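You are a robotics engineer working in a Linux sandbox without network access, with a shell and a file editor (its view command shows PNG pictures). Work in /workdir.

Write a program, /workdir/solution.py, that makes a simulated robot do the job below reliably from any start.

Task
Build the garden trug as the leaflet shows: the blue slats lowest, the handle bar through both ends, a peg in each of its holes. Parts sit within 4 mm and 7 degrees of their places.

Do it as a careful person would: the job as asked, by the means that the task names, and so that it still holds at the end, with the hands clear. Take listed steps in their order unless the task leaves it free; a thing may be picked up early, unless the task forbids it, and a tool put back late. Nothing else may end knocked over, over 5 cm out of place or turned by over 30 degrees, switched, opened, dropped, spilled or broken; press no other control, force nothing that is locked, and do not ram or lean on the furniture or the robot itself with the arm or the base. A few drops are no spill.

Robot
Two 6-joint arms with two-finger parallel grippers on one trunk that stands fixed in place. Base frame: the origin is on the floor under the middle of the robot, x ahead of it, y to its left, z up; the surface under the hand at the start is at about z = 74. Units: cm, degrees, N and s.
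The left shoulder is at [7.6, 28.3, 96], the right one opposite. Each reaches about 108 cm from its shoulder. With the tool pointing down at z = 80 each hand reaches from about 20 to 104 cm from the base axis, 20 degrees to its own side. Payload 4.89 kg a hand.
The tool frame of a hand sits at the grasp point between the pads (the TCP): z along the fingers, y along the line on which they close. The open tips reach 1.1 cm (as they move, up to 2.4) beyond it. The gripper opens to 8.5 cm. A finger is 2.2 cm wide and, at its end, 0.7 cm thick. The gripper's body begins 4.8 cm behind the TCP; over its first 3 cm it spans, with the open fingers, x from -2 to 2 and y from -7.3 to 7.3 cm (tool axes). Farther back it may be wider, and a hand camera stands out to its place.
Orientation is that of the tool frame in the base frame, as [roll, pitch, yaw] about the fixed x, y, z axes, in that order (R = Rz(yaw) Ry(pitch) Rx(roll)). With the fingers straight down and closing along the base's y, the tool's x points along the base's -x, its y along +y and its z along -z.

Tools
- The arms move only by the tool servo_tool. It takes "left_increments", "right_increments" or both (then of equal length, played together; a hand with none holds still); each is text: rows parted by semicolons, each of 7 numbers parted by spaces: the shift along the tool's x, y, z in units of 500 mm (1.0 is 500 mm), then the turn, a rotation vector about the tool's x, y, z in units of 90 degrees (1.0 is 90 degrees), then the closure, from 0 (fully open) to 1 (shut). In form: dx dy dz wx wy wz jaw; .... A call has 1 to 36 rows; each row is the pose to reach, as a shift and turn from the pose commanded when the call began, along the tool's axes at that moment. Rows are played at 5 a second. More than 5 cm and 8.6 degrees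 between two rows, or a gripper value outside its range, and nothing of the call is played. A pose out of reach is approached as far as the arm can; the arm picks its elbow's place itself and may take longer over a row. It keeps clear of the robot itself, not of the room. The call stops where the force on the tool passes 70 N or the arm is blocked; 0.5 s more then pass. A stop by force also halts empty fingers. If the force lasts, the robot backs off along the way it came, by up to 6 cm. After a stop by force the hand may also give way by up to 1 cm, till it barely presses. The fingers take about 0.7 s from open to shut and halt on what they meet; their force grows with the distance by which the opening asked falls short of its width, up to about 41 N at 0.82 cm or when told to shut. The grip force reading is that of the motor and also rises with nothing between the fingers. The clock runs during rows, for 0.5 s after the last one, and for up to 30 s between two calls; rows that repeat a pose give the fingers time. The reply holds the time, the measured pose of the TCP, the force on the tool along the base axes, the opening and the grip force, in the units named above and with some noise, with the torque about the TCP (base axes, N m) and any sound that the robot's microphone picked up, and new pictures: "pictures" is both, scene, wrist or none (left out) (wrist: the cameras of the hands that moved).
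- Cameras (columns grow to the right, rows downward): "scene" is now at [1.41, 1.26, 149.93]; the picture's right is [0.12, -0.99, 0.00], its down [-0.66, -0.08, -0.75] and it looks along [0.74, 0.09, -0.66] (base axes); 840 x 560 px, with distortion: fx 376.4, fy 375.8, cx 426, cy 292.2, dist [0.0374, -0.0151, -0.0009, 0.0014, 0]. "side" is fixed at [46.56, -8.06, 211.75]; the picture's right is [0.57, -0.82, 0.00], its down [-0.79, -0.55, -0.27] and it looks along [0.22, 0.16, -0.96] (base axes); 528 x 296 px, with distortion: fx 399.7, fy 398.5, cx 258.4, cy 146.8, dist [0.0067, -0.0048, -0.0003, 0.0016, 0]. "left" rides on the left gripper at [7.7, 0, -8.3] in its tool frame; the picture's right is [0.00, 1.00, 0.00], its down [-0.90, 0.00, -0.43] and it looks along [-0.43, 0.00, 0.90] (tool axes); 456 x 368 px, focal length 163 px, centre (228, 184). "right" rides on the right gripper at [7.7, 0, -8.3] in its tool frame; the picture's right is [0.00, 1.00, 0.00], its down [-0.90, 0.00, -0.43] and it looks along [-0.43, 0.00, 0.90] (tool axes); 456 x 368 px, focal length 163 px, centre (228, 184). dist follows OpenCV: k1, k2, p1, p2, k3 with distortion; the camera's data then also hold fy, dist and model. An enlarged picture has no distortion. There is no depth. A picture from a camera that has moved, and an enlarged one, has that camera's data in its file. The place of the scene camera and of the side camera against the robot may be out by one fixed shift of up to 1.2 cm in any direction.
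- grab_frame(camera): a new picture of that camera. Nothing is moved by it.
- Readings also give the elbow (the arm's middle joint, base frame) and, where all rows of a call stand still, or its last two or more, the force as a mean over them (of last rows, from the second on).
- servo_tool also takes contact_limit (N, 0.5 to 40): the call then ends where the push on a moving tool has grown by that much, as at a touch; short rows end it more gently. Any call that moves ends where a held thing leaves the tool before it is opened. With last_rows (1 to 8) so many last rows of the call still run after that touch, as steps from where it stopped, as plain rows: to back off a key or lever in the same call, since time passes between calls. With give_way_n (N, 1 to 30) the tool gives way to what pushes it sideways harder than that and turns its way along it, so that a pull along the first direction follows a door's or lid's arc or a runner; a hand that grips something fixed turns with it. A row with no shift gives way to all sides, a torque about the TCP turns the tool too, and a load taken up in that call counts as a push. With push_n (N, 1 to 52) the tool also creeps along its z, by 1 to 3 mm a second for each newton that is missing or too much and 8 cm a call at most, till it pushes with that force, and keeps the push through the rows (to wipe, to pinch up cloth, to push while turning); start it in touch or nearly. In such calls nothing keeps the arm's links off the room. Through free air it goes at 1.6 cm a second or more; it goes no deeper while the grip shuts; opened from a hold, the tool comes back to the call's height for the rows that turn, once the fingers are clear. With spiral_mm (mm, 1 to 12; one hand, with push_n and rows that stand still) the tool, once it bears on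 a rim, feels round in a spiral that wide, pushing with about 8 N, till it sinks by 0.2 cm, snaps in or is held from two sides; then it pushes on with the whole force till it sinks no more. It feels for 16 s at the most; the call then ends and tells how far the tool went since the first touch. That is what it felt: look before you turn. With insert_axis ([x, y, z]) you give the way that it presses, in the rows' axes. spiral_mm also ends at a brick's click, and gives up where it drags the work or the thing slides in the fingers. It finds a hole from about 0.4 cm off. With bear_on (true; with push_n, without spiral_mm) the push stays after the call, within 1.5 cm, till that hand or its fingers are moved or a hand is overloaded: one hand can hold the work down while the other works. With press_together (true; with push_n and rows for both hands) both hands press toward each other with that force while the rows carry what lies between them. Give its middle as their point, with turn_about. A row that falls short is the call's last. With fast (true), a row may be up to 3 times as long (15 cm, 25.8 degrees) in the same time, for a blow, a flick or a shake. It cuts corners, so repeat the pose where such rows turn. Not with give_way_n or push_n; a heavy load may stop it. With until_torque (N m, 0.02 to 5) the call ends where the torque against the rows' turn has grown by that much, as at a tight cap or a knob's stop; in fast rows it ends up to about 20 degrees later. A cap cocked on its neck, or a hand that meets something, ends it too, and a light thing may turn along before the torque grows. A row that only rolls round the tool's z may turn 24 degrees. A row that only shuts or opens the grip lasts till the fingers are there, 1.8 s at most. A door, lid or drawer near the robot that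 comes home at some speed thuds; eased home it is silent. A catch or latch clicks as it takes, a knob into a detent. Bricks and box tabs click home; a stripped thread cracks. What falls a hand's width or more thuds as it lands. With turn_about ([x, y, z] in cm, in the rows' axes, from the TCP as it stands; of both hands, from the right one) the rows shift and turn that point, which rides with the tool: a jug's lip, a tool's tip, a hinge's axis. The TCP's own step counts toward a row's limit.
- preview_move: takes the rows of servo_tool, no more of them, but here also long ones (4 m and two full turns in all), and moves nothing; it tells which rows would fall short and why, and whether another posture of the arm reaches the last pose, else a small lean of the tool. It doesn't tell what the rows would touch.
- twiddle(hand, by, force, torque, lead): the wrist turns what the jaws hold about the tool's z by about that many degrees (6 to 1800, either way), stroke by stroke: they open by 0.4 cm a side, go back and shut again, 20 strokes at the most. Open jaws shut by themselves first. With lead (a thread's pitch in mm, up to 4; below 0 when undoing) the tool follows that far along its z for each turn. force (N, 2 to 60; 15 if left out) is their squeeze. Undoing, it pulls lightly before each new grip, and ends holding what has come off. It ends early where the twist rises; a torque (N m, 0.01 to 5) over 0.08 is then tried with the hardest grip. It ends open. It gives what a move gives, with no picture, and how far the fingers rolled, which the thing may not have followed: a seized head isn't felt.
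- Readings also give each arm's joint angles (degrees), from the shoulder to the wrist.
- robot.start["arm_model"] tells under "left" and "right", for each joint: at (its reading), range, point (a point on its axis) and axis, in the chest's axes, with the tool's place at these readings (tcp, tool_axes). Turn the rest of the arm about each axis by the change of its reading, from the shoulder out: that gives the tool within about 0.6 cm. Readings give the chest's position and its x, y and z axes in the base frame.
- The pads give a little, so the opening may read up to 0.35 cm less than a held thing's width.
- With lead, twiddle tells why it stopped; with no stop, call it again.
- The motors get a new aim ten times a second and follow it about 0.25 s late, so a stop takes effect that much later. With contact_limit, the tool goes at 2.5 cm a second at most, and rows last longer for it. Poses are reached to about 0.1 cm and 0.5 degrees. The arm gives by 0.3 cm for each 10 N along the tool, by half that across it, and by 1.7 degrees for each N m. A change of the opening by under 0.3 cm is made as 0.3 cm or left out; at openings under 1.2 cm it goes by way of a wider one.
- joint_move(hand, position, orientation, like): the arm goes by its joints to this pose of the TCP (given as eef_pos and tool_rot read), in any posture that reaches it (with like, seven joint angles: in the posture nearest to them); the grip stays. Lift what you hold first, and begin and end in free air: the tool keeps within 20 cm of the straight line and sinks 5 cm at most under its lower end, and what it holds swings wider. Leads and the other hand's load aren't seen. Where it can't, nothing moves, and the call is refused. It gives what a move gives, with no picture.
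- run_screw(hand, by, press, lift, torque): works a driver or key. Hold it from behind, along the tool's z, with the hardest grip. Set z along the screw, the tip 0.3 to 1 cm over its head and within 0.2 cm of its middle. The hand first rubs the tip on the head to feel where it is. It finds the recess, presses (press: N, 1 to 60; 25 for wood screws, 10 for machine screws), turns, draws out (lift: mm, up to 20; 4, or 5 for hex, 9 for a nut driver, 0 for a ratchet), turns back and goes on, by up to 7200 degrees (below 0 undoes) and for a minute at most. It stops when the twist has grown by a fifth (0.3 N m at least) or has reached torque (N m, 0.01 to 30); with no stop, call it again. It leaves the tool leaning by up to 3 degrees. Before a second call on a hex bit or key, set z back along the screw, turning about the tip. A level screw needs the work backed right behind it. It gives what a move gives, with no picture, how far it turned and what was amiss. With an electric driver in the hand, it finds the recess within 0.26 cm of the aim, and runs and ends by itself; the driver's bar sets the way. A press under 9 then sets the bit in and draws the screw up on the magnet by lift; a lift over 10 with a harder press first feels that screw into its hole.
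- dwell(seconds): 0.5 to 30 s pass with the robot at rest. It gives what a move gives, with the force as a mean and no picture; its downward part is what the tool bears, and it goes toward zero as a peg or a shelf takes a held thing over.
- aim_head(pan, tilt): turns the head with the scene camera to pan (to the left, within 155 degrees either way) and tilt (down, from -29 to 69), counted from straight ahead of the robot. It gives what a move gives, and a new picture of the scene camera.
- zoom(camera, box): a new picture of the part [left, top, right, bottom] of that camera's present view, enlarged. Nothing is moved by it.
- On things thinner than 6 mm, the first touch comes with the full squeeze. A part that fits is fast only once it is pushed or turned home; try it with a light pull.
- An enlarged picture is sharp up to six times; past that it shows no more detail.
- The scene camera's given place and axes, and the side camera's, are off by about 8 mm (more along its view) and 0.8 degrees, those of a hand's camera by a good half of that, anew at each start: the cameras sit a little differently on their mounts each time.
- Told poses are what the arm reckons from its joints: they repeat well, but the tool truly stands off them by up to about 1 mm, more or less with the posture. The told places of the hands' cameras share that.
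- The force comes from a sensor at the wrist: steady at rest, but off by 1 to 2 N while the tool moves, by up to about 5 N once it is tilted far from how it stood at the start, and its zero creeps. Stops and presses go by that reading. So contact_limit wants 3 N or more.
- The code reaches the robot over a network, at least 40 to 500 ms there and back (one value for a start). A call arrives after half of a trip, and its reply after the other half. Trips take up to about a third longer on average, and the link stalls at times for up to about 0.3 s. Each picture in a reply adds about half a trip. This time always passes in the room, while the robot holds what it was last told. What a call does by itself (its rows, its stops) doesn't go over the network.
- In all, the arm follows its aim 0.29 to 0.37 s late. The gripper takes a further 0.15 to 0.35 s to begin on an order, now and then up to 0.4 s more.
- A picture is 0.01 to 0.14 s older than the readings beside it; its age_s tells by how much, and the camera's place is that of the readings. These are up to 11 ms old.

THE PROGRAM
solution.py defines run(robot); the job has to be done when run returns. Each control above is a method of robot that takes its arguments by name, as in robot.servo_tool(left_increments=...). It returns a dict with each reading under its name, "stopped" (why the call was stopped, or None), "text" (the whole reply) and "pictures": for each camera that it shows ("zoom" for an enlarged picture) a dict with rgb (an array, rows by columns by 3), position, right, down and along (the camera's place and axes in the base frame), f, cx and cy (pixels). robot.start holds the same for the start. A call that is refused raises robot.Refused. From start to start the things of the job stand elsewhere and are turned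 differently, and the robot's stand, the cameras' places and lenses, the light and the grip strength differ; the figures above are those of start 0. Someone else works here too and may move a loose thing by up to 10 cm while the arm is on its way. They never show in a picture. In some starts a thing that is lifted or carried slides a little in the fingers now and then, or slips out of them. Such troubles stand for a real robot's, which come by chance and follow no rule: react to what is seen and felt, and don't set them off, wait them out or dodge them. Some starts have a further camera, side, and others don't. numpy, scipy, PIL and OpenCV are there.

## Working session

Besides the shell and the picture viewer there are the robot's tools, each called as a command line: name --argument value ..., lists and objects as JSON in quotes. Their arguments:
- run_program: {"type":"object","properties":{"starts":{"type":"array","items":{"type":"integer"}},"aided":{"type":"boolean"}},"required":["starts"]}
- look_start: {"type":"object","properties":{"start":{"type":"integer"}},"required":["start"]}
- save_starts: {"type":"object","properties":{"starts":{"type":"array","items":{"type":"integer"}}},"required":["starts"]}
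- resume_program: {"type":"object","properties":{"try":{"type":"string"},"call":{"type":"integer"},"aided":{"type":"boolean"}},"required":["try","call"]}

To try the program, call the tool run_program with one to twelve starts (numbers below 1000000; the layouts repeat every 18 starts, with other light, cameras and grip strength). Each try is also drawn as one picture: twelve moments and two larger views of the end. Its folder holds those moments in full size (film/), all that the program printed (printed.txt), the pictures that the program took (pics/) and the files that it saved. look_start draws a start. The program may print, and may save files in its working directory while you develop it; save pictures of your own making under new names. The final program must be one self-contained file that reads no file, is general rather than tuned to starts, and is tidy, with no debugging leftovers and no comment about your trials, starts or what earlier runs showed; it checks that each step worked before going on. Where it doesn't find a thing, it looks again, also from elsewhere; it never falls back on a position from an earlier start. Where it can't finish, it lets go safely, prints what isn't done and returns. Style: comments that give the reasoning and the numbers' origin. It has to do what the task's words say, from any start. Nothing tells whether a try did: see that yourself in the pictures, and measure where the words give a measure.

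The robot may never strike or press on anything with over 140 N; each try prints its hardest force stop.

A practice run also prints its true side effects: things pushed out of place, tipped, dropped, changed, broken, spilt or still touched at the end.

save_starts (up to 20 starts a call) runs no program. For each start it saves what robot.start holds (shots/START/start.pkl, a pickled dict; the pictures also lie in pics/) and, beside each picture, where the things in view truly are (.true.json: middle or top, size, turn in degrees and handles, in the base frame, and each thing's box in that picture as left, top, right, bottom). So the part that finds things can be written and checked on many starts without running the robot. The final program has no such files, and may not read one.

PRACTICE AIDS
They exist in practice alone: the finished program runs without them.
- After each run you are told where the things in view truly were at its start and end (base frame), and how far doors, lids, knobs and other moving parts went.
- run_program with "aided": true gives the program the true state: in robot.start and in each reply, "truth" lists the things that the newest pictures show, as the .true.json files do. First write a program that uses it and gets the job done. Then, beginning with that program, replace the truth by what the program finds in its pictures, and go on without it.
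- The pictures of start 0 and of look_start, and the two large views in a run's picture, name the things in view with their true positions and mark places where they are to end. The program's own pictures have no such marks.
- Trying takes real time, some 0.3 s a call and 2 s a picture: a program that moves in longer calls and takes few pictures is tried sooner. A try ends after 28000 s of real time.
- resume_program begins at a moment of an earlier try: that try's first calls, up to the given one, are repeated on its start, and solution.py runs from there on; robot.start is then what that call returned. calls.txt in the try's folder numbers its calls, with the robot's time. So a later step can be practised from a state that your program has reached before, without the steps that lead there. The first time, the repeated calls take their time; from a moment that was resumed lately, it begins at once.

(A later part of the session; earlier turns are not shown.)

```bash
cd /workdir && cat src/g_plan.py
```

```text
# --------------------------------------------------------------------------------------------
# Grips, and the ways of the parts into their places
# --------------------------------------------------------------------------------------------

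# The open fingers clear a part by this much on each side when they take it, when they take it
# in a tight spot, and when they let it go.
TAKING, TIGHT, LEAVING = 0.9, 0.35, 0.55
# The hand looks at a part from this far above its hold.
HOVER = 5.0


class Hold:
    """A way to hold a part: the tool's pose in the part's frame, and the width between the pads.

    use tells how far it gets the part: "fit" into its place, "pass" only to the other hand,
    "shift" only to another spot on the table.
    """

    def __init__(self, tool, width, cost=0.0, use="fit", play=TAKING):
        self.tool, self.width, self.cost, self.use = tool, width, cost, use
        self.opening = width + 2 * play

    def tight(self):
        return Hold(self.tool, self.width, self.cost + 4, self.use, TIGHT)


def pinch(corner, lean, width, spin=0):
    """The tool's pose with the fingertips' lower corner level with that frame's origin. It leans
    about the line on which the pads close, so that these stay flat on the part."""
    tips = corner @ shift(z=FINGER_HALF * abs(np.sin(np.radians(lean))))
    return tips @ turn("y", lean) @ turn("z", spin) @ DOWN @ shift(z=-fingertip(width))


def slat_holds():
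    # By its faces, the tips reach 2.3 cm down a slat: 3 mm short of the rack's rails.
    _, thick, wide = SLAT_HALF
    for along, lean in itertools.product(range(-8, 9, 2), range(-30, 31, 10)):
        yield Hold(pinch(shift(along, 0, wide - 2.3), lean, 2 * thick), 2 * thick,
                   abs(along) / 4 + abs(lean) / 12)
    # One that lies flat is taken by its edges, with the tips 2 mm above the table.
    for along, lean in itertools.product((0, -3.5, 3.5, -7, 7, -9.3, 9.3), (0, -12, 12, -24, 24)):
        yield Hold(pinch(turn("x", 90) @ shift(along, 0, 0.2 - thick), lean, 2 * wide), 2 * wide,
                   abs(along) / 8 + abs(lean) / 8, "pass")


def bar_holds():
    # The bar's last 3.2 cm stay outside the frame, so it is held 1.3 from its end. The tips
    # stay 3 mm above the table.
    width, depth = 2 * BAR_SIDE, 0.3 - BAR_SIDE
    for lean, spin in itertools.product((8, 15, 25), (0, 180)):
        yield Hold(pinch(shift(1.3 - BAR_HALF, 0, depth), -lean, width, spin), width,
                   abs(lean - 15) / 15)
    # With its holes turned sideways, or its end out of reach, it has to change hands.
    for roll, along, lean in itertools.product((0, 90), (0, -6, 6, -12, 12), (0, -20, 20)):
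        yield Hold(pinch(turn("x", roll) @ shift(along, 0, depth), lean, width), width,
                   abs(along) / 8 + abs(lean) / 12, "pass")


def peg_holds():
    # A peg's head ends 1.5 mm from the wall, so the fingers may take it off their middle. With
    # the steep leans the tips end 2 mm above the table when the peg lies on its side.
    head = 2 * HEAD_RADIUS
    sides = [(lean, side) for lean in (0, -15, 15, -30, 30) for side in (0, -0.5, 0.5)]
    sides += [(sign * lean, sign * (FINGER_HALF * np.cos(np.radians(lean)) - 0.6))
              for lean in (45, 55) for sign in (-1, 1)]
    for lean, side in sides:
        yield Hold(pinch(shift(side, 0, PEG_NECK + 0.45), lean, head), head,
                   abs(lean) / 20 + abs(side))
    # One that lies in a tight spot is taken by its head, its neck, its shank or its two ends.
    lying = turn("y", 90) @ shift(z=0.2 - HEAD_RADIUS)
    grips = ((1.6, 0, head), (0.4, 0, head), (-1.2, 0, 2 * SHANK_RADIUS), (0, 90, 2 * PEG_HALF))
    for rank, (along, yaw, width) in enumerate(grips):
        for lean, spin in itertools.product((0, -20, 20, -35, 35), (0, 180)):
            yield Hold(pinch(shift(z=along) @ lying @ turn("z", yaw), lean, width, spin), width,
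                       3 + rank + abs(lean) / 20, "shift")


@functools.cache
def holds(shape):
    """The holds to choose from, the best first: near the part's middle and upright."""
    found = list({BAR: bar_holds, PEG: peg_holds}.get(shape, slat_holds)())
    return sorted(found + [hold.tight() for hold in found], key=lambda hold: hold.cost)


def rough_holds(part, level):
    """Holds from straight above for a slat or bar that leans on something, by whatever edges
    stick out. They are good enough to lay it down square elsewhere."""
    length = part.pose[:3, 0]
    if part.shape is PEG or abs(length[2]) > 0.7:
        return []
    above = shift(*part.middle) @ spanned(length, np.cross(UP, length))
    section = put(inv(above), part.corners)
    width, found = np.ptp(section[:, 1]), []
    for along in np.linspace(1.4 - part.shape.half[0], part.shape.half[0] - 1.4, 7):
        depth = min(-section[:, 2].min(), 2.0, put(above, (along, 0, 0))[2] - level - 0.25)
        found += [Hold(inv(part.pose) @ pinch(above @ shift(along, 0, -depth), 0, width, spin),
                       width, 1 + abs(along) / 8, "shift") for spin in (0, 180)]
    return found + [hold.tight() for hold in found]


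def twins(shape, T):
    """The poses that look the same as T. A peg may be turned any way about its axis."""
    if shape is PEG:
        T = nearest_twin(PEG, T, turn("y", -90) if abs(T[2, 2]) < 0.9 else np.eye(4))
        return [T @ turn("z", spin) for spin in range(0, 360, 15)]
    return [T @ twin for twin in shape.turns]


def backed(T, distance):
    """The tool drawn back from a hold: upward, as far as the plane of its pads allows."""
    closing = T[:3, 1]
    return shift(*distance * unit(UP - closing * closing[2] - abs(closing[2]) * T[:3, 2])) @ T


def descent(T):
    """Poses on the hand's way down to a hold."""
    return [T, backed(T, HOVER / 2), backed(T, HOVER)]


class Way:
    """How a part goes in: its poses against the host, from free air to where it is let go.

    With each pose comes the point of the part that has to be right there, since the hand's
    attitude can only be set to a quarter of a degree. The mouth is where it gets narrow.
    """

    def __init__(self, poses, keys, mouth, cost=0.0, begun=None):
        self.poses, self.keys, self.mouth, self.cost = poses, keys, mouth, cost
        # The whole way, if this is only the rest of it.
        self.begun = begun

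    def rest_from(self, T):
        """What is left of the way for a part at T, from 1 cm back; None if it is not on it."""
        first = self.poses[0]
        direction = unit(self.poses[-1][:3, 3] - first[:3, 3])
        marks = [(P[:3, 3] - first[:3, 3]) @ direction for P in self.poses]
        gone = (T[:3, 3] - first[:3, 3]) @ direction
        distance, angle = apart(shift(*gone * direction) @ first, T)
        if not 1.5 < gone < marks[-1] + 1.5 or distance > 3 or angle > 25:
            return None
        here, ahead = shift(*(gone - 1) * direction) @ first, np.searchsorted(marks[:-1], gone - 1)
        return Way([here, *self.poses[ahead:]], [put(inv(here), self.mouth), *self.keys[ahead:]],
                   self.mouth, self.cost, self)


class Place:
    """A place in the trug: the shape that belongs there, its pose against the host, its ways in."""

    def __init__(self, name, shape, host, seat, ways):
        self.name, self.shape, self.host, self.seat, self.ways = name, shape, host, seat, ways
        self.part = None

    @property
    def pose(self):
        return self.host.pose @ self.seat

    def open_ways(self, T):
        """The ways for a part at T: if it is part way in, only the rest of that one."""
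        local = inv(self.host.pose) @ T
        begun = [rest for way in self.ways if (rest := way.rest_from(local))]
        return sorted(begun, key=lambda way: apart(way.poses[0], local)[1])[:1] or self.ways

    def begun_by(self, part):
        """Those of the part's look-alike poses in which it is on a way in already."""
        return [T for T in twins(part.shape, part.pose) if self.open_ways(T)[0].begun]


def slat_place(name, shape, frame, side, row):
    groove, half = shift(y=side * GROOVE_Y), SLAT_HALF[2]
    bottom = FLOOR + 2 * row * half
    # Above the grooves the sloping walls end at z = 13.9; the rails end at RAIL_TOP.
    halts = (14.6, RAIL_TOP + 0.7, bottom + 0.08)
    return Place(name, shape, frame, raised(groove, bottom + half), [
        Way([raised(groove, z + half) @ turn("z", spin) for z in halts],
            [(0, 0, -half)] * 3, (0, side * GROOVE_Y, RAIL_TOP)) for spin in (0, 180)])


def bar_place(frame):
    # The tip halts 1 cm before each wall. Once the bar is in the first window, the point at the
    # frame's middle is kept right, which shares an error of its direction between the two.
    tips = (-WALL_OUT - 1, WALL_IN - 1, BAR_HALF)
    return Place("the bar through both ends", BAR, frame, shift(z=WINDOW_Z), [
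        Way([side @ shift(tip - BAR_HALF, 0, WINDOW_Z) for tip in tips],
            [(BAR_HALF, 0, 0), (BAR_HALF - tips[1], 0, 0), (0, 0, 0)],
            put(side, (-WALL_OUT, 0, WINDOW_Z))) for side in (np.eye(4), turn("z", 180))])


def peg_place(bar, end):
    # The tip halts 2.7 and 0.6 cm above the bar, and 5 mm down the bore, just before the head
    # passes the wall's top. Where the fingers have no room beside the wall, they let the peg go
    # with its shank half in, and it sinks home.
    seat, shank = shift(end * BORE_X, 0, BAR_SIDE - PEG_NECK), PEG_HALF + PEG_NECK
    halts = (shank + 2.7, shank + 0.6, shank - 0.5)
    return Place("a peg in the bar", PEG, bar, seat, [
        Way([raised(seat, z) @ turn("z", spin) for z in (*halts, last)],
            [(0, 0, -PEG_HALF)] * 4, (end * BORE_X, 0, BAR_SIDE), cost)
        for last, cost in ((0.15, 0.0), (1.3, 2.0)) for spin in range(0, 360, 15)])


# --------------------------------------------------------------------------------------------
# Planning
# --------------------------------------------------------------------------------------------

# What it costs, in the terms of holds and strains, to pass a part on or to set it down first.
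PASSING, SHIFTING = 9.0, 18.0


def cheapest(options):
    return min(options, key=lambda option: option[0], default=(np.inf, None))


class Planner:
    """Chooses how a part gets to one place, with the room as it is now."""

    def __init__(self, room, place):
        self.room, self.rig, self.place, self.ways_in = room, room.rig, place, {}

    def way_in(self, arm, hold, ways=None, slack=0.0):
        """The easiest (strain, way) into the place with that hold."""
        if ways is None:
            if (arm, hold) not in self.ways_in:
                self.ways_in[arm, hold] = self.way_in(arm, hold, self.place.ways)
            return self.ways_in[arm, hold]
        best = (np.inf, None)
        for way in ways if hold.use == "fit" else ():
            if way.cost < best[0]:
                poses = [self.place.host.pose @ station @ hold.tool for station in way.poses]
                poses += [backed(poses[-1], 2), backed(poses[-1], 4)]
                strain = self.room.strain(arm, poses[::-1], hold.width + 2 * LEAVING, slack=slack)
                if strain < np.inf:
                    strain += way.cost + arm.linkage.twisting(poses[0])
                    best = cheapest([best, (strain, way)])
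        return best

    def pick_up(self, part):
        """The easiest (cost, arm, hold, pose of the part as the hold counts it, way in).

        Without a way in, the part has to be passed to the other hand or set down first.
        """
        best, poses = (np.inf,), self.place.begun_by(part) or twins(part.shape, part.pose)
        choices = [(hold, poses) for hold in holds(part.shape)]
        choices += [(hold, [part.pose]) for hold in rough_holds(part, self.room.level)]
        for (hold, poses), arm in itertools.product(choices, self.rig.arms):
            cost = hold.cost + norm(part.middle - arm.linkage.base) / 60
            for twin in poses:
                T = twin @ hold.tool
                least = cost + {"fit": 0.0, "pass": PASSING, "shift": SHIFTING}[hold.use]
                # A lying peg has to be between pads that close level.
                if least >= best[0] or T[2, 2] > -0.4 or part.shape is PEG and abs(T[2, 1]) > 0.2:
                    continue
                strain = self.room.strain(arm, descent(T), hold.opening)
                if least + strain >= best[0]:
                    continue
                ways = self.place.open_ways(twin)
                more, way = self.way_in(arm, hold, ways if ways[0].begun else None)
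                if way is None:
                    more = PASSING if any(self.partners(arm, hold)) else SHIFTING
                total = cost + strain + arm.linkage.twisting(T) + more
                best = cheapest([best, (total, arm, hold, twin, way)])
        return best

    def in_reach(self):
        return any(self.way_in(arm, hold)[1]
                   for hold in holds(self.place.shape) for arm in self.rig.arms)

    def slides(self, thing, riders):
        """(crowding, step) for the steps by which a thing can slide over what it lies on without
        meeting another. Things within 3 cm, the room that a finger needs, crowd it."""
        others = self.room.besides(thing, *riders)
        least = np.clip([thing.gap(other, 3) - 0.1 for other in others], -0.25, 0.2)
        axis = unit(thing.pose[:3, thing.shape.lengthwise] * (1, 1, 0) + 1e-6)
        for angle in range(0, 360, 15):
            for length in (0.5, 1, 1.5, 2.5, 4, 6, 8, 10, 12):
                step = length * put(turn("z", angle), axis)
                there = Thing(thing.name, thing.shape, shift(*step) @ thing.pose)
                gaps = np.array([there.gap(other, 3) for other in others])
                if (gaps < least).any() or not self.room.above_table(there.corners).all():
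                    break
                yield np.sum((3 - gaps) ** 2), step

    def stroke(self, thing, step, riders=()):
        """(arm, poses of the shut fingers before and after they slide the thing by that step)."""
        room, centre = self.room, put(thing.pose, thing.shape.pieces[0].mean(0))
        lengths = np.arange(0, 20, 0.1)[:, None]
        if thing.shape is PEG:
            # A peg would roll under the fingertips, so they push it. They come down 1.9 cm behind
            # its head, to 2 mm above the table, and touch it after about 1 cm.
            line, step = centre - lengths * unit(step), step + unit(step)
            points = [(*line[thing.distance(line) > 1.9][0, :2], room.level + 0.2)]
        else:
            # Flat things are drawn along by the pads' friction. The tips start 6 mm above them.
            lines = [centre + along * thing.pose[:3, 0] + lengths * UP for along in (0, -7, 7)]
            points = [line[thing.distance(line) > 0.6][0] for line in lines]
        for point, lean, arm, yaw in itertools.product(points, (0, -20, 20, -40, 40), self.rig.arms,
                                                       range(0, 360, 15)):
            T = pinch(shift(*point) @ turn("z", yaw) @ shift(-np.sign(lean)), lean, 0)
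            path = [shift(*share * step) @ T for share in np.linspace(0, 1, 7)]
            if (room.strain(arm, descent(T), 0) < 3 and room.strain(
                    arm, [*path, backed(path[-1], HOVER)], 0, (), (thing, *riders)) < 3):
                return arm, T, path[-1]
        return None

    def freeing(self, part):
        """A stroke that slides a part from a tight spot to where a hand can get at it, or None."""
        start = part.pose
        for _, step in sorted(self.slides(part, ()), key=lambda s: s[0] + norm(s[1]) / 6):
            if stroke := self.stroke(part, step):
                part.pose = shift(*step) @ start
                cost, part.pose = self.pick_up(part)[0], start
                if cost < np.inf:
                    return stroke
        return None

    def fetching(self, frame, riders):
        """A stroke that brings the frame, with the parts in it, nearer to the robot, or None."""
        slides = sorted(self.slides(frame, riders), key=lambda s: s[0] + s[1][0] + norm(s[1]) / 2)
        strokes = (self.stroke(frame, step, riders) for _, step in slides if step[0] < -2)
        return next(filter(None, strokes), None)

    def partners(self, giver, own):
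        """With the part in the giver's own hold: (turn by which a hold counts the part, hold) for
        each way in which the other hand can take it over, 3 cm clear, and bring it in."""
        if own.use == "shift" or self.place.shape is PEG:
            return
        taker, hand = self.rig.other(giver), Gripper.at(own.width).solids(own.tool)
        fitting = (hold for hold in holds(self.place.shape) if self.way_in(taker, hold)[1])
        for hold in itertools.islice(fitting, 25):
            for twin in self.place.shape.turns:
                tool = twin @ hold.tool
                pairs = itertools.product(hand, Gripper.at(hold.opening).solids(tool))
                if tool[:3, 2] @ own.tool[:3, 2] > -0.3 and all(a.gap(b, 4) >= 3 for a, b in pairs):
                    yield twin, hold

    def spots(self, part, heights):
        """Points over the table before the robot, the nearest to the part first. They keep the
        part's length from the table's edge, and lie where both arms reach well."""
        points = box(range(54, 80, 5), range(-20, 36, 7), np.add(heights, self.room.level))
        points = points[[self.room.above_table(point + box((-5, 5), (-19, 19), (0,))).all()
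                         for point in points]]
        return points[np.argsort(norm(points - part.middle) / 3 + norm(points - (62, 5, 70)))]

    def meeting(self, giver, held):
        """How to pass the load on: (giver's pose, turn by which the hold counts the part, hold
        of the other hand), or None. The hands meet in a V, low over the table."""
        room, part, taker, own = self.room, giver.load, self.rig.other(giver), held.tool
        for twin, hold in self.partners(giver, held):
            tool, opening = twin @ hold.tool, hold.opening
            level = swing(unit(tool[:3, 2] + own[:3, 2]), -UP)
            for spot, yaw in itertools.product(self.spots(part, (9, 15, 23)), range(0, 360, 30)):
                P = shift(*spot) @ turn("z", yaw) @ level
                poses = [P @ tool, backed(P @ tool, HOVER)]
                # The arms must not cross.
                wrists = unit(put(P @ tool, (0, 0, -20)) - put(P @ own, (0, 0, -20)))
                if (wrists @ unit(taker.linkage.base - giver.linkage.base) < 0.4
                        or min(giver.linkage.spare(P @ own), *map(taker.linkage.spare, poses)) < 3):
                    continue
                stance, leaving = giver.stance(P @ own), backed(P @ own, HOVER)
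                if (room.gap(giver, stance, ()) >= 1.5
                        and room.strain(taker, poses, opening, [giver.bare(P @ own)], [part]) < 2
                        and room.strain(giver, [leaving], giver.opening,
                                        [Stance(taker.linkage, poses[0], opening)], [part]) < 2):
                    return P @ own, twin, hold
        return None

    def resting_pose(self, arm):
        """Where to set the load down: square on the table, with room all round. A slat or bar
        runs across before the robot; a lying peg points its tip away from it."""
        part, room = arm.load, self.room
        axis = arm.grip[:3, part.shape.lengthwise]
        # The tool leans so that the part's axis is level, unless it holds a peg upright.
        upright = part.shape is PEG and abs(axis[2]) > 0.8
        lean = np.degrees(np.arctan2(axis[2], axis[0])) * (abs(axis[1]) < 0.7) + 90 * upright
        level = DOWN @ turn("y", (lean + 90) % 180 - 90)
        direction = level[:3, 0] if upright else level[:3, :3] @ axis
        wanted = (180,) if part.shape is PEG else (90, -90)
        yaws = [yaw + off - np.degrees(np.arctan2(direction[1], direction[0]))
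                for off in (0, -25, 25, -50, 50, 90, -90) for yaw in wanted]
        lowest = min(put(level @ arm.grip, part.shape.corners)[:, 2].min(),
                     put(level, Gripper.at(arm.opening).shape.corners)[:, 2].min() - 0.1)
        for margin, yaw in itertools.product((4.0, 2.0, 1.0), yaws):
            for spot in self.spots(part, (0.1,)):
                T = turn("z", yaw) @ level
                T[:3, 3] = (*(spot - put(T, arm.grip[:3, 3]))[:2], spot[2] - lowest)
                there = Thing(part.name, part.shape, T @ arm.grip)
                if (all(there.gap(thing, margin) >= margin for thing in room.besides(part))
                        and room.strain(arm, [T, raised(T, HOVER)], arm.opening + 2 * LEAVING) < 3):
                    return T
        return None
```

```bash
cd /workdir && cat src/h_job.py
```

```text
# --------------------------------------------------------------------------------------------
# The job
# --------------------------------------------------------------------------------------------

# About so many mishaps are put right before the job is given up; grave ones weigh more.
PATIENCE = 24
# A real grip is never quite the planned one, so it may fall short of the plan's margins.
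GRIP_SLACK = 0.35


class Job:
    def __init__(self, robot):
        self.rig = Rig(robot)
        self.room = Room(self.rig)
        self.sight = Sight(self.rig, self.room)
        self.frame = frame = self.sight.frame
        self.bar = next(part for part in self.sight.parts if part.shape is BAR)
        rows = ("a blue slat in its groove", BLUE_SLAT), ("a plain slat on a blue one", PLAIN_SLAT)
        self.stages = [[slat_place(name, shape, frame, side, row) for side in (-1, 1)]
                       for row, (name, shape) in enumerate(rows)]
        self.stages += [[bar_place(frame)], [peg_place(self.bar, end) for end in (-1, 1)]]
        self.ready = self.inspected = False
        # The place being filled, and how often that was tried with the present hold.
        self.target, self.tries = None, 0
        # How many grips in a row have failed.
        self.misses, self.patience = 0, PATIENCE

    # ---- taking and giving

    def approach(self, arm, T, hold):
        self.rig.set_opening(arm, hold.opening)
        try:
            self.room.go(arm, backed(T, HOVER))
        except Trouble:
            self.room.snags.append(T)
            raise

    def close_on(self, arm, part, hold):
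        """From above the part, go down and grip it; if that fails, come back up empty."""
        rig, T = self.rig, part.pose @ hold.tool
        rig.move(arm, [backed(T, HOVER - 1)], 1.0)
        if rig.move(arm, [T], 0.6, contact_limit=4.0) and apart(arm.pose, T)[0] > 0.3:
            fault = f"the fingers met something on the way down to the {part.name}"
        else:
            rig.set_opening(arm, 0)
            # The pads give by up to 0.35 cm. In a rough hold the part may turn as they close.
            least = EMPTY if hold.use == "shift" else hold.width - 0.45
            if least < arm.opening < hold.width + 0.3:
                arm.hold(part)
                arm.use, self.tries = hold.use, 0
                return
            fault = f"the fingers shut to {arm.opening} cm on the {part.name}"
        self.room.snags.append(T)
        self.let_go(arm, hold.opening)
        raise Trouble(fault)

    def let_go(self, arm, opening=None):
        arm.load = None
        self.rig.set_opening(arm, opening or arm.opening + 2 * LEAVING + 0.05)
        self.rig.move(arm, [backed(arm.aim, 4)], 1.0)

    def reach_for(self, arm, part, hold, twin):
        """Bring the hand over the part, and make sure that all is still as it was."""
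        rig, sight = self.rig, self.sight
        part.pose = twin
        self.approach(arm, twin @ hold.tool, hold)
        if not sight.check_frame([rig.look(None, self.frame.corners, 4.0)]):
            raise Trouble("the frame has been moved")
        views = [rig.look(arm, part.corners), rig.look(None, part.corners, 4.0)]
        if not sight.confirm(part, views) or differ(part.shape, part.pose, twin) > 1:
            sight.lose(part)
            raise Trouble(f"the {part.name} is not where it was")
        part.pose = nearest_twin(part.shape, part.pose, twin)

    def take(self, arm, part, hold, twin, lift):
        self.reach_for(arm, part, hold, twin)
        try:
            self.close_on(arm, part, hold)
        except Trouble:
            self.misses += 1
            self.sight.lose(part)
            raise
        self.misses = 0
        # Out of the trug, a slat has to come up all the way between the walls.
        for _ in range(4 if lift else 0):
            self.rig.move(arm, [raised(arm.aim, HOVER)], 1.0)
            if part.gap(self.frame, 0.5) >= 0.5:
                break

    def slide(self, thing, arm, start, end):
        """Come down with the shut fingers, stroke the thing along, and come up again."""
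        rig = self.rig
        self.patience -= 2
        if not rig.move(arm, [start], 0.6, contact_limit=4.0):
            if thing.shape is PEG:
                rig.move(arm, [end], 0.5, contact_limit=4.0)
            else:
                # The pads have to press harder than the thing weighs; the first rows are for that.
                rig.play(arm, [start] * 10 + arm.linkage.glide(start, end, 0.5, 5),
                         push_n=15.0 if thing is self.frame else 5.0)
            thing.pose = end @ inv(start) @ thing.pose
        rig.move(arm, [backed(arm.aim, HOVER)], 1.0)

    def free(self, part, arm, start, end):
        """Slide a part into the open. It may turn or roll on the way, so it is then looked for."""
        self.reach_for(arm, part, Hold(inv(part.pose) @ start, 0, play=0), part.pose)
        self.slide(part, arm, start, end)
        self.sight.lose(part)
        self.misses = 0

    def fetch_frame(self, planner):
        """Draw the frame nearer, by its floor."""
        rig, sight, frame = self.rig, self.sight, self.frame
        stroke = planner.fetching(frame, [part for part in sight.parts if part.seat is not None])
        if not stroke:
            raise Trouble("the frame stands out of reach", weight=6)
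        arm, start, end = stroke
        self.approach(arm, start, Hold(None, 0, play=0))
        self.slide(frame, arm, start, end)
        sight.follow_frame()
        sight.check_frame([rig.look(camera, frame.corners, 4.0) for camera in (arm, None)])

    def pass_on(self, giver, T, twin, hold):
        """Take the load to the meeting and give it into the other hand."""
        rig, part, taker = self.rig, giver.load, self.rig.other(giver)
        part.pose = part.pose @ twin
        giver.hold(part)
        self.room.go(giver, T)
        self.approach(taker, part.pose @ hold.tool, hold)
        views = [rig.look(camera, part.corners) for camera in (taker, giver, None)]
        self.sight.find_in_hand(giver, views)
        self.close_on(taker, part, hold)
        self.let_go(giver)

    def set_down(self, arm, T):
        """Put the load down with the tool at T or, without a T, on whatever is right below it."""
        part = arm.load
        if T is None:
            T = raised(arm.aim, self.room.level - part.corners[:, 2].min())
        else:
            self.room.go(arm, raised(T, 3))
        self.rig.move(arm, [T], 0.4, contact_limit=3.0)
        self.let_go(arm)
        self.sight.lose(part)

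    # ---- putting in

    def watch(self, arm, place, hold, way, before=()):
        """Post the other hand where its camera sees the part go in, across the head's gaze and
        clear of the arm, also at the poses that it takes before."""
        host, part = place.host.pose, Thing("part", place.shape, None)
        poses = [host @ station @ hold.tool for station in (*way.poses[1::-1], *way.poses[2:])]
        stances = [Stance(arm.linkage, T, hold.width + 2 * LEAVING, part, inv(hold.tool))
                   for T in (*poses, backed(poses[-1], 4), *before)]
        points = put(host @ way.poses[1], place.shape.probes[::7])
        gaze = unit(points.mean(0) - self.rig.head_picture["position"])

        def merit(direction, distance, T):
            return norm(np.cross(direction, gaze)) - distance / 40

        self.room.outlook(self.rig.other(arm), points, self.room.besides(arm.load), merit, stances)

    def views_of(self, arm, place, part):
        """The part and its place, from all three cameras."""
        in_bar = place.host is self.bar
        points = np.vstack([part.corners, put(place.pose, part.shape.corners) if in_bar
                            else self.frame.corners])
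        return [self.rig.look(camera, points, 3.5 if in_bar else 1.0)
                for camera in (arm, None, self.rig.other(arm))]

    def measure(self, arm, place):
        """See the load against its host, and with that its grip."""
        sight, part, host = self.sight, arm.load, place.host
        views = self.views_of(arm, place, part)
        sight.find_in_hand(arm, views)
        things = list(dict.fromkeys((part, self.frame, host)))
        before = [thing.pose for thing in things]
        unknowns = [loose(part, HELD, arm.pads), loose(self.frame), *sight.slack(views)]
        if host is self.bar:
            # The bar can slide in the windows, but has little other play.
            unknowns.append(loose(host, (0.3, 0.05, 0.04, 0.5, 0.15, 0.15), host.pose))
        if min(fit(views, things, unknowns, self.room.things).values()) < FAIR_FIT:
            for thing, T in zip(things, before):
                thing.pose = T
            raise Trouble(f"the {part.name} and its place do not show as they should")
        if host is self.bar:
            host.seat = inv(self.frame.pose) @ host.pose
        sight.follow_frame()
        arm.hold(part)

    def guide(self, arm, goal, key, pace=0.6):
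        """Bring the load to the goal pose, with its key point exact. A chamfer that shifts the
        frame into line may stop the first push; the second is a little firmer."""
        load = arm.load
        error = Rotation.from_matrix(goal[:3, :3] @ load.pose[:3, :3].T).as_rotvec(degrees=True)
        if abs(error).max() > 0.3:
            pivot = shift(*put(load.pose, key))
            self.rig.move(arm, [pivot @ twist(np.r_[0, 0, 0, error]) @ inv(pivot) @ arm.aim], 0.5)
        # Whole steps of the arm's 1 mm lattice are carried out as they are asked.
        for limit in (4.0, 7.0):
            step = np.round(put(goal, key) - put(load.pose, key), 1)
            path = [shift(*step) @ arm.aim]
            stopped = step.any() and self.rig.move(arm, path, pace, contact_limit=limit)
            if not stopped or norm(put(goal, key) - put(load.pose, key)) < 0.25:
                return
        raise Trouble(f"the {load.name} met something on its way in")

    def align(self, arm, place, station, key):
        """Measure and correct until the load stands at the station."""
        for _ in range(4):
            self.measure(arm, place)
            goal = place.host.pose @ station
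            settled = differ(place.shape, arm.load.pose, goal) < 0.25
            self.guide(arm, goal, key)
            if settled:
                return
        raise Trouble(f"the {arm.load.name} does not come in line with its place")

    def insert(self, arm, place, way):
        part, host = arm.load, place.host
        if not way.begun:
            self.room.go(arm, host.pose @ way.poses[0] @ inv(arm.grip))
        for step, (station, key) in enumerate(zip(way.poses, way.keys)):
            if step:
                self.guide(arm, host.pose @ station, key, 0.5)
            # The bar is checked in its seat, too: the pegs need both its holes outside.
            if station is not way.poses[-1] or part is self.bar:
                self.align(arm, place, station, key)
            # If the part has swung between the pads, the hand now leans and needs other room.
            # Its model is about 5 mm too large where that tells.
            deepest = arm.bare(host.pose @ way.poses[-1] @ inv(arm.grip))
            if not step and self.room.gap(arm, deepest, ()) < -0.5:
                raise Trouble(f"the {part.name} has shifted so that the hand has no room")
            if host is self.bar and put(station, (0, 0, -PEG_HALF))[2] < BAR_SIDE - 0.3:
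                # With its tip in the bore, the peg draws the bar to the middle, where its head
                # clears the wall.
                host.seat = shift(-host.seat[0, 3]) @ host.seat
                self.sight.follow_frame()
                self.guide(arm, host.pose @ station, key, 0.3)
        self.let_go(arm)
        part.pose = nearest_twin(part.shape, place.pose, part.pose)
        if not (self.sight.confirm(part, self.views_of(arm, place, part), STEADY)
                and self.note_seat(part, place)):
            self.sight.lose(part)
            raise Trouble(f"the {part.name} does not sit in its place")

    def note_seat(self, part, place):
        """Count the place as done if the part sits there, well within the task's 4 mm and 7°."""
        T = nearest_twin(part.shape, part.pose, place.pose)
        distance, angle = apart(T, place.pose)
        if distance < 0.3 and angle < 5:
            part.pose, part.seat, place.part = T, inv(self.frame.pose) @ T, part
        return place.part is part

    def deliver(self, arm, place):
        """Get the load on from where it is: in, to the other hand, or else back on the table.
        A hold that has failed three times is given up for a fresh one."""
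        planner, part = Planner(self.room, place), arm.load
        self.tries += 1
        hold = Hold(inv(arm.grip), arm.opening, use="shift" if self.tries > 3 else arm.use)
        if hold.use != "shift":
            self.sight.check_frame([self.rig.look(None, self.frame.corners, 4.0)])
        ways = place.open_ways(part.pose)
        way = planner.way_in(arm, hold, ways, GRIP_SLACK)[1]
        if ways[0].begun and not way:
            self.guide(arm, place.host.pose @ ways[0].begun.poses[0], ways[0].keys[0])
        if way:
            self.watch(arm, place, hold, way)
            self.insert(arm, place, way)
        elif meeting := planner.meeting(arm, hold):
            self.pass_on(arm, *meeting)
        else:
            self.set_down(arm, planner.resting_pose(arm) if self.tries <= 5 else None)

    # ---- the order of the work

    def open_places(self):
        """The places still open in the first stage that is not done, the farthest first."""
        for stage in self.stages:
            if places := [place for place in stage if place.part is None]:
                return sorted(places, key=lambda place: -place.pose[0, 3])
        return []

    def in_the_way(self, part):
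        points = put(inv(self.frame.pose) @ part.pose, part.shape.probes)
        return (abs(points[:, :2]) < FRAME.half[:2]).all(1).any()

    def fit_next(self, places):
        """Find the parts for these places, and bring one of them as far as one hand can."""
        sight = self.sight
        self.room.park()
        sight.review()
        parts = [part for part in sight.parts
                 if part.shape is places[0].shape and part.seat is None]
        for part in sight.parts:
            # A part that lies unseen might be knocked over, so none stays lost for long.
            if part.pose is None and (part in parts or part.clue is not None or not self.target):
                sight.hunt(part, [place.pose for place in places if part in parts])
        parts = [part for part in parts if part.pose is not None]
        if not parts:
            raise Trouble(f"there is nothing to be seen that makes {places[0].name}", weight=6)
        if any(self.note_seat(part, place) for part in parts for place in places):
            return
        # A part that is half in comes first, then one that has fallen into the trug.
        begun = [([part], place) for part in parts for place in places if place.begun_by(part)]
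        fallen = [part for part in parts if self.in_the_way(part)]
        parts, self.target = begun[0] if begun else (fallen or parts, places[0])
        planner = Planner(self.room, self.target)
        if not (begun or fallen or planner.in_reach()):
            self.fetch_frame(planner)
            return
        cost, *plan, part = cheapest([(*planner.pick_up(part), part) for part in parts])
        # If grips keep failing, the spot is tighter than it looks.
        if (cost == np.inf or self.misses > 1) and (stroke := planner.freeing(part)):
            self.free(part, *stroke)
            return
        if cost == np.inf:
            sight.lose(part)
            raise Trouble(f"no hand can get at the {part.name}", weight=4)
        arm, hold, twin, way = plan
        if way:
            self.watch(arm, self.target, hold, way, descent(twin @ hold.tool))
        self.take(arm, part, hold, twin, lift=not begun)
        if way:
            self.insert(arm, self.target, way)

    def inspect(self):
        """A last look at what could have been knocked out, the bar and the pegs: a part that
        does not show is looked for again."""
        self.room.park()
        views = self.sight.overview()
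        self.sight.check_frame(views)
        for place in itertools.chain(*self.stages[2:]):
            if self.sight.search(place.part, views).lack(place.part.pose) > 0.45:
                self.sight.lose(place.part)
                place.part = None
        self.inspected = True

    def advance(self):
        """Do the next piece of work."""
        loaded = [arm for arm in self.rig.arms if arm.load]
        if not self.ready:
            self.room.park()
            self.sight.first_look()
            self.ready = True
        elif loaded:
            self.deliver(loaded[0], self.target)
        elif places := self.open_places():
            self.fit_next(places)
        else:
            self.inspect()

    def attempt(self, step, *arguments):
        """Take a step and report what goes wrong in it."""
        # Each step costs a little patience: passing a part back and forth has to end, too.
        self.patience -= 0.2
        try:
            try:
                step(*arguments)
            except Dropped as drop:
                self.sight.lose(drop.thing)
                self.rig.move(drop.arm, [backed(drop.arm.aim, 3)], 1.0)
                raise
        except Exception as trouble:
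            print(f"Trouble: {trouble}.")
            self.patience -= getattr(trouble, "weight", 3)

    def build(self):
        places = list(itertools.chain(*self.stages))
        while self.patience > 0 and not (self.inspected and all(place.part for place in places)):
            self.attempt(self.advance)
        # Whatever is still held is put down, and the hands are taken away.
        for arm, self.tries in itertools.product(self.rig.arms, (3, 5)):
            if arm.load:
                self.attempt(self.deliver, arm, self.target)
        self.attempt(self.room.park)
        for place in places:
            if place.part is None:
                print(f"Not done: {place.name}.")


def run(robot):
    Job(robot).build()
```

```bash
cd /workdir && cat src/a_geometry.py
```

```text
"""Build the garden trug: blue slats, plain slats, handle bar, pegs, in the leaflet's order.

The fits are tight (under 1 mm of play) and the frame is loose and light, so it slides away
before the wrist sensor feels much. The work is therefore guided by sight: wire models of the
parts are fitted to the edges in enlarged pictures. The same fit first calibrates the cameras,
with the frame as the gauge, and later measures each held part against its place, just before
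it goes in. Force only guards the last centimetres.

Units are cm, degrees and N. A pose is a 4 x 4 matrix in the base frame.
"""
import functools
import itertools

import cv2
import numpy as np
from scipy.ndimage import gaussian_filter1d, label
from scipy.sparse.csgraph import dijkstra
from scipy.spatial import ConvexHull
from scipy.spatial.transform import Rotation

HANDS = ("left", "right")
UP = np.array([0.0, 0.0, 1.0])


class Trouble(Exception):
    """A step did not work out; the message says what was seen or felt."""

    def __init__(self, message, weight=1):
        super().__init__(message)
        self.weight = weight


# --------------------------------------------------------------------------------------------
# Poses
# --------------------------------------------------------------------------------------------

def pose(axes=np.eye(3), place=(0, 0, 0)):
    T = np.eye(4)
    T[:3, :3], T[:3, 3] = axes, place
    return T


def shift(x=0.0, y=0.0, z=0.0):
    return pose(place=(x, y, z))


def turn(axis, degrees):
    i, j = {"x": (1, 2), "y": (2, 0), "z": (0, 1)}[axis]
    T = np.eye(4)
    T[i, i] = T[j, j] = np.cos(np.radians(degrees))
    T[j, i] = np.sin(np.radians(degrees))
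    T[i, j] = -T[j, i]
    return T


def inv(T):
    return pose(T[:3, :3].T, -T[:3, :3].T @ T[:3, 3])


def rigid(T):
    """The pose rid of the rounding errors that long chains of products blow up."""
    return pose(Rotation.from_matrix(T[:3, :3]).as_matrix(), T[:3, 3])


def put(T, points):
    return np.asarray(points, float) @ T[:3, :3].T + T[:3, 3]


def twist(six):
    """The pose of a shift and a rotation vector (degrees)."""
    return pose(Rotation.from_rotvec(six[3:], degrees=True).as_matrix(), six[:3])


def between(A, B):
    """The shift and rotation vector, along A's axes, that lead from A to B."""
    D = inv(A) @ B
    return np.r_[D[:3, 3], Rotation.from_matrix(D[:3, :3]).as_rotvec(degrees=True)]


def apart(A, B):
    """Distance and angle between two poses."""
    six = between(A, B)
    return norm(six[:3]), norm(six[3:])


def norm(vectors):
    return np.linalg.norm(vectors, axis=-1)


def unit(vectors):
    return vectors / np.maximum(norm(vectors), 1e-9)[..., None]


def dot(a, b):
    return (a * b).sum(-1)


def heading(T):
    return np.degrees(np.arctan2(T[1, 0], T[0, 0]))


def raised(T, height):
    return shift(z=height) @ T


def swing(start, end):
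    """The shortest turn that takes one direction to another."""
    axis = np.cross(start, end)
    return twist(np.r_[0, 0, 0, unit(axis) * np.degrees(np.arctan2(norm(axis), start @ end))])


def spanned(x, y):
    """The attitude with this x axis, and its y axis as near to that y as can be."""
    z = unit(np.cross(x, y))
    return pose(np.c_[unit(x), np.cross(z, unit(x)), z])


# --------------------------------------------------------------------------------------------
# Shapes
# --------------------------------------------------------------------------------------------

def box(xs, ys, zs):
    return np.array(list(itertools.product(xs, ys, zs)), float)


def ring(radius, z, x=0.0, count=16):
    angles = np.arange(count) * 2 * np.pi / count
    return np.c_[x + radius * np.cos(angles), radius * np.sin(angles), np.full(count, z)]


class Shape:
    """A union of convex pieces, each given by its corners, less holes, each given by two rims.

    Points strewn along its edges serve to match it with pictures and to test for collisions.
    `turns` leave the shape as it is; `grain` is the pitch of the grid on which it is sought.
    """

    def __init__(self, pieces, colour=None, holes=(), step=0.4, turns=(), grain=0.8):
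        self.pieces, self.colour, self.grain = pieces, colour, grain
        self.turns = [np.eye(4), *turns]
        self.corners = np.vstack(pieces)
        self.middle = (self.corners.min(0) + self.corners.max(0)) / 2
        self.half = self.corners.max(0) - self.middle
        self.radius, self.lengthwise = norm(self.corners - self.middle).max(), self.half.argmax()
        planes, edges = [], []
        for corners in pieces:
            hull = ConvexHull(corners)
            planes.append(np.unique(hull.equations.round(5), axis=0))
            for k, m in itertools.product(range(len(hull.simplices)), range(3)):
                other = hull.neighbors[k, m]
                faces = hull.equations[[k, other], :3]
                if other > k and faces[0] @ faces[1] < 0.9995:
                    edges.append((*corners[np.delete(hull.simplices[k], m)], *faces, 0))
        for rim, far_rim in (rims[::order] for rims in holes for order in (1, -1)):
            face = unit(rim[0] - far_rim[0])
            edges += [(a, b, face, face, 1) for a, b in zip(rim, np.roll(rim, 1, 0))]
        self.holes = [ConvexHull(np.vstack(rims)).equations for rims in holes]
        self.planes = np.vstack(planes)
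        self.firsts = np.cumsum([0] + [len(p) for p in planes[:-1]])
        rows = []
        for a, b, face_a, face_b, is_rim in edges:
            count = max(int(norm(b - a) / step + 0.6), is_rim)
            rows += [(*(a + (b - a) * (k + 0.5) / count), *unit(b - a), *face_a, *face_b, is_rim)
                     for k in range(count)]
        rows = np.array(rows)
        # Where two pieces meet, a face lies against the neighbour and its edges do not show.
        for face, other in ((slice(6, 9), slice(9, 12)), (slice(9, 12), slice(6, 9))):
            n, m = rows[:, face], rows[:, other]
            probe = rows[:, :3] + 0.05 * n - 0.1 * (m - n * dot(m, n)[:, None])
            rows = rows[self.distance(probe) > 0]
        self.points, self.along, self.face_a, self.face_b = np.split(rows[:, :12], 4, axis=1)
        self.is_rim = rows[:, 12] > 0
        # For collisions, one point in each 6 mm cube is enough.
        probes = np.vstack([self.corners, self.points])
        self.probes = probes[np.unique(np.floor(probes / 0.6), axis=0, return_index=True)[1]]

    def distance(self, points):
        """Signed distance of the points from the surface; a little short near edges."""
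        heights = points @ self.planes[:, :3].T + self.planes[:, 3]
        distance = np.maximum.reduceat(heights, self.firsts, axis=1).min(1)
        for hole in self.holes if (distance < 0).any() else ():
            distance = np.maximum(distance, -(points @ hole[:, :3].T + hole[:, 3]).max(1))
        return distance

    def hides(self, points, eye):
        """Whether the line from each point to the eye passes through a piece."""
        near = points @ self.planes[:, :3].T + self.planes[:, 3]
        far = self.planes[:, :3] @ eye + self.planes[:, 3]
        cut = near / np.where(near == far, 1e-9, near - far)
        enter = np.where(near > 0, np.where(far > 0, 2.0, cut), 0.0)
        leave = np.where((near <= 0) & (far > 0), cut, 1.0)
        return (np.maximum.reduceat(enter, self.firsts, axis=1)
                < np.minimum.reduceat(leave, self.firsts, axis=1)).any(1)

    def edges_seen(self, eye, inner=True):
        """Indices of the edge points that show from the eye: those of the silhouette and, with
        inner, also the outlines within it, the rims and the square creases."""
        sight = unit(eye - self.points)
        a, b = dot(sight, self.face_a), dot(sight, self.face_b)
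        shown = a * b < 0
        if inner:
            sharp = self.is_rim | (dot(self.face_a, self.face_b) < 0.3)
            shown |= sharp & (np.minimum(a, b) > 0.15)
        index = np.flatnonzero(shown)
        lifted = self.points[index] + 0.02 * (self.face_a[index] + self.face_b[index])
        if not inner:
            # Nothing of the shape may lie behind the edge either.
            lifted = 2 * (self.points[index] + 0.1 * self.outward(index, eye)) - eye
        return index[~self.hides(lifted, eye)]

    def outward(self, index, eye):
        """The direction away from the shape at these edge points, square to the line of sight."""
        out = unit(np.cross(self.along[index], eye - self.points[index]))
        return out * np.sign(dot(out, self.face_a[index] + self.face_b[index]))[:, None]

    def flanks(self, eye, count=90):
        """Pairs of points just inside and just outside the silhouette, as seen from the eye,
        with weights by which the short ends of a long shape count for more."""
        index = self.edges_seen(eye, inner=False)
        index = index[::max(1, len(index) // count)]
        points, out = self.points[index], self.outward(index, eye)
        # Colours blur over about 3 mm.
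        inner, outer = points - max(0.35, 0.45 * self.grain) * out, points + self.grain * out
        keep = self.hides(2 * inner - eye, eye) & ~self.hides(2 * outer - eye, eye)
        alike = (np.maximum(out[keep] @ out[keep].T, 0) ** 8).sum(1)
        return inner[keep], outer[keep], alike ** -0.5


# The parts' sizes, as measured in close pictures of the hand cameras (to about 0.3 mm).
# Frame: x along its length, y across, z up from its underside.
WALL_IN, WALL_OUT, WALL_TOP = 10.8, 12.0, 18.0
FLOOR, RAIL_TOP, GROOVE_Y = 1.2, 8.8, 4.7
WINDOW_Z, WINDOW_HALF = 15.0, 1.07
# Slat, bar and peg have their origin in the middle; x is the length of slat and bar.
SLAT_HALF = (10.7, 0.45, 1.9)
BAR_HALF, BAR_SIDE, BORE_X = 15.2, 1.0, 12.95
PEG_HALF, PEG_NECK, HEAD_RADIUS, SHANK_RADIUS = 2.5, 0.3, 0.8, 0.39
RACK_FLOOR, RACK_TOP = 0.6, 1.8
HALF_TURNS = [turn(axis, 180) for axis in "xyz"]


def frame_shape():
    pieces, windows = [box((-WALL_IN, WALL_IN), (-5.96, 5.96), (0, FLOOR))], []
    square = WINDOW_HALF * np.array([(0, -1, -1), (0, 1, -1), (0, 1, 1), (0, -1, 1)])
    for end in (-1, 1):
        # An end wall is 12 wide up to z = 9.6 and tapers to 5.2; its edges have a 1.5 mm bevel.
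        layers = ((WALL_IN, 0.15), (WALL_IN + 0.15, 0), (WALL_OUT - 0.15, 0), (WALL_OUT, 0.15))
        pieces.append(np.array([(end * x, side * y, z) for x, cut in layers for side in (-1, 1)
                                for y, z in ((5.97 - cut, cut), (5.97 - cut, 9.6 - 0.2 * cut),
                                             (2.6 - 0.65 * cut, WALL_TOP - cut))]))
        # Two rails, 1 deep and chamfered at the top, make each groove.
        for side, (back, face) in itertools.product((-1, 1), ((3.4, 4.17), (5.98, 5.23))):
            section = ((back, FLOOR), (face, FLOOR), (face, RAIL_TOP - 0.2),
                       (face + 0.16 * np.sign(back - face), RAIL_TOP), (back, RAIL_TOP))
            pieces.append(np.array([(end * x, side * y, z) for x in (9.8, WALL_IN)
                                    for y, z in section]))
        windows.append([square + (end * x, 0, WINDOW_Z) for x in (WALL_IN, WALL_OUT)])
    return Shape(pieces, "wood", windows, turns=[turn("z", 180)], grain=1.2)


def slat_shape(colour, bevel=0.08):
    # The saw marks make the faces look 0.2 mm thinner than they grip.
    half = np.array(SLAT_HALF) - (0, 0.02, 0)
    slabs = [box(*[(-h, h) for h in half - bevel * (1 - axis)]) for axis in np.eye(3)]
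    return Shape([np.vstack(slabs)], colour, step=0.25, turns=HALF_TURNS)


def bar_shape():
    # Both tips taper by 2.8 mm over the last 4 mm. The bores' edge lies 1.2 mm down a countersink.
    body = box((0.4 - BAR_HALF, BAR_HALF - 0.4), (-BAR_SIDE, BAR_SIDE), (-BAR_SIDE, BAR_SIDE))
    tips = box((-BAR_HALF, BAR_HALF), (-0.72, 0.72), (-0.72, 0.72))
    bores = [[ring(0.46, side * (BAR_SIDE - 0.01), end * BORE_X, 12) for side in (-1, 1)]
             for end in (-1, 1)]
    return Shape([np.vstack([body, tips])], "wood", bores, step=0.3, turns=HALF_TURNS)


def peg_shape():
    head = np.vstack([ring(0.68, PEG_HALF), ring(HEAD_RADIUS, PEG_HALF - 0.12),
                      ring(HEAD_RADIUS, PEG_NECK + 0.05), ring(0.75, PEG_NECK)])
    shank = np.vstack([ring(SHANK_RADIUS, PEG_NECK), ring(SHANK_RADIUS, 0.25 - PEG_HALF),
                       ring(0.27, -PEG_HALF)])
    return Shape([head, shank], "red", step=0.15, grain=0.4)


FRAME, BAR, PEG = frame_shape(), bar_shape(), peg_shape()
BLUE_SLAT, PLAIN_SLAT = slat_shape("blue"), slat_shape("wood")
# A fallen slat's dark side is easily taken for its shadow, which falsifies its roll by about 15
# degrees. Without the bevels the model's creases count as edges too, and they settle that.
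CREASED = {shape: slat_shape(shape.colour, bevel=0.0) for shape in (BLUE_SLAT, PLAIN_SLAT)}
# Things that are only to be kept clear of: a slat's share of its rack, the block with two peg
# holes, and the leaflet, a 42 x 29.7 sheet that leans back by 27 degrees on a stand (its x runs
# along its lower edge, its y to the back).
RACK = Shape([box((-7, 7), (-0.5, 0.5), (0, RACK_FLOOR)), box((-7, 7), (0.5, 1.7), (0, RACK_TOP)),
              box((-7, 7), (-1.7, -0.5), (0, RACK_TOP))], "wood", step=1.0)
BLOCK = Shape([box((-4.6, 4.6), (-1.6, 1.6), (0, 3.4))], "wood", turns=[turn("z", 180)])
SHEET = Shape([put(turn("x", -27), box((-21, 21), (0, 0.2), (0.1, 29.7)))], "white", step=0.8,
              grain=2.0)
LEAFLET = Shape([np.vstack([SHEET.corners, box((-21, 21), (19.3,), (0,))])], "white", step=2.0)


class Thing:
    """Something in the room, with the pose at which it is believed to be."""

    def __init__(self, name, shape, where):
        self.name, self.shape, self.pose = name, shape, where

    @property
    def middle(self):
        return put(self.pose, self.shape.middle)

    @property
    def corners(self):
        return put(self.pose, self.shape.corners)

    def distance(self, points):
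        return self.shape.distance(put(inv(self.pose), points))

    def gap(self, other, most):
        """The distance to another thing, if less than most."""
        if norm(self.middle - other.middle) > self.shape.radius + other.shape.radius + most:
            return most
        for a, b in ((self, other), (other, self)):
            probes = put(inv(b.pose) @ a.pose, a.shape.probes)
            probes = probes[(abs(probes - b.shape.middle) < b.shape.half + max(most, 0)).all(1)]
            most = b.shape.distance(probes).min(initial=most)
        return most

    def hides(self, points, eye):
        # Only lines that come within the bounding sphere need the full test.
        hidden = line_distance(self.middle, points, eye) < self.shape.radius
        if hidden.any():
            local = inv(self.pose)
            hidden[hidden] = self.shape.hides(put(local, points[hidden]), put(local, eye))
        return hidden


def line_distance(points, a, b):
    """Distance of the points from the line segments a-b (either may be one or many)."""
    share = np.clip(dot(points - a, b - a) / np.maximum(dot(b - a, b - a), 1e-9), 0, 1)
    return norm(points - a - share[..., None] * (b - a))
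```

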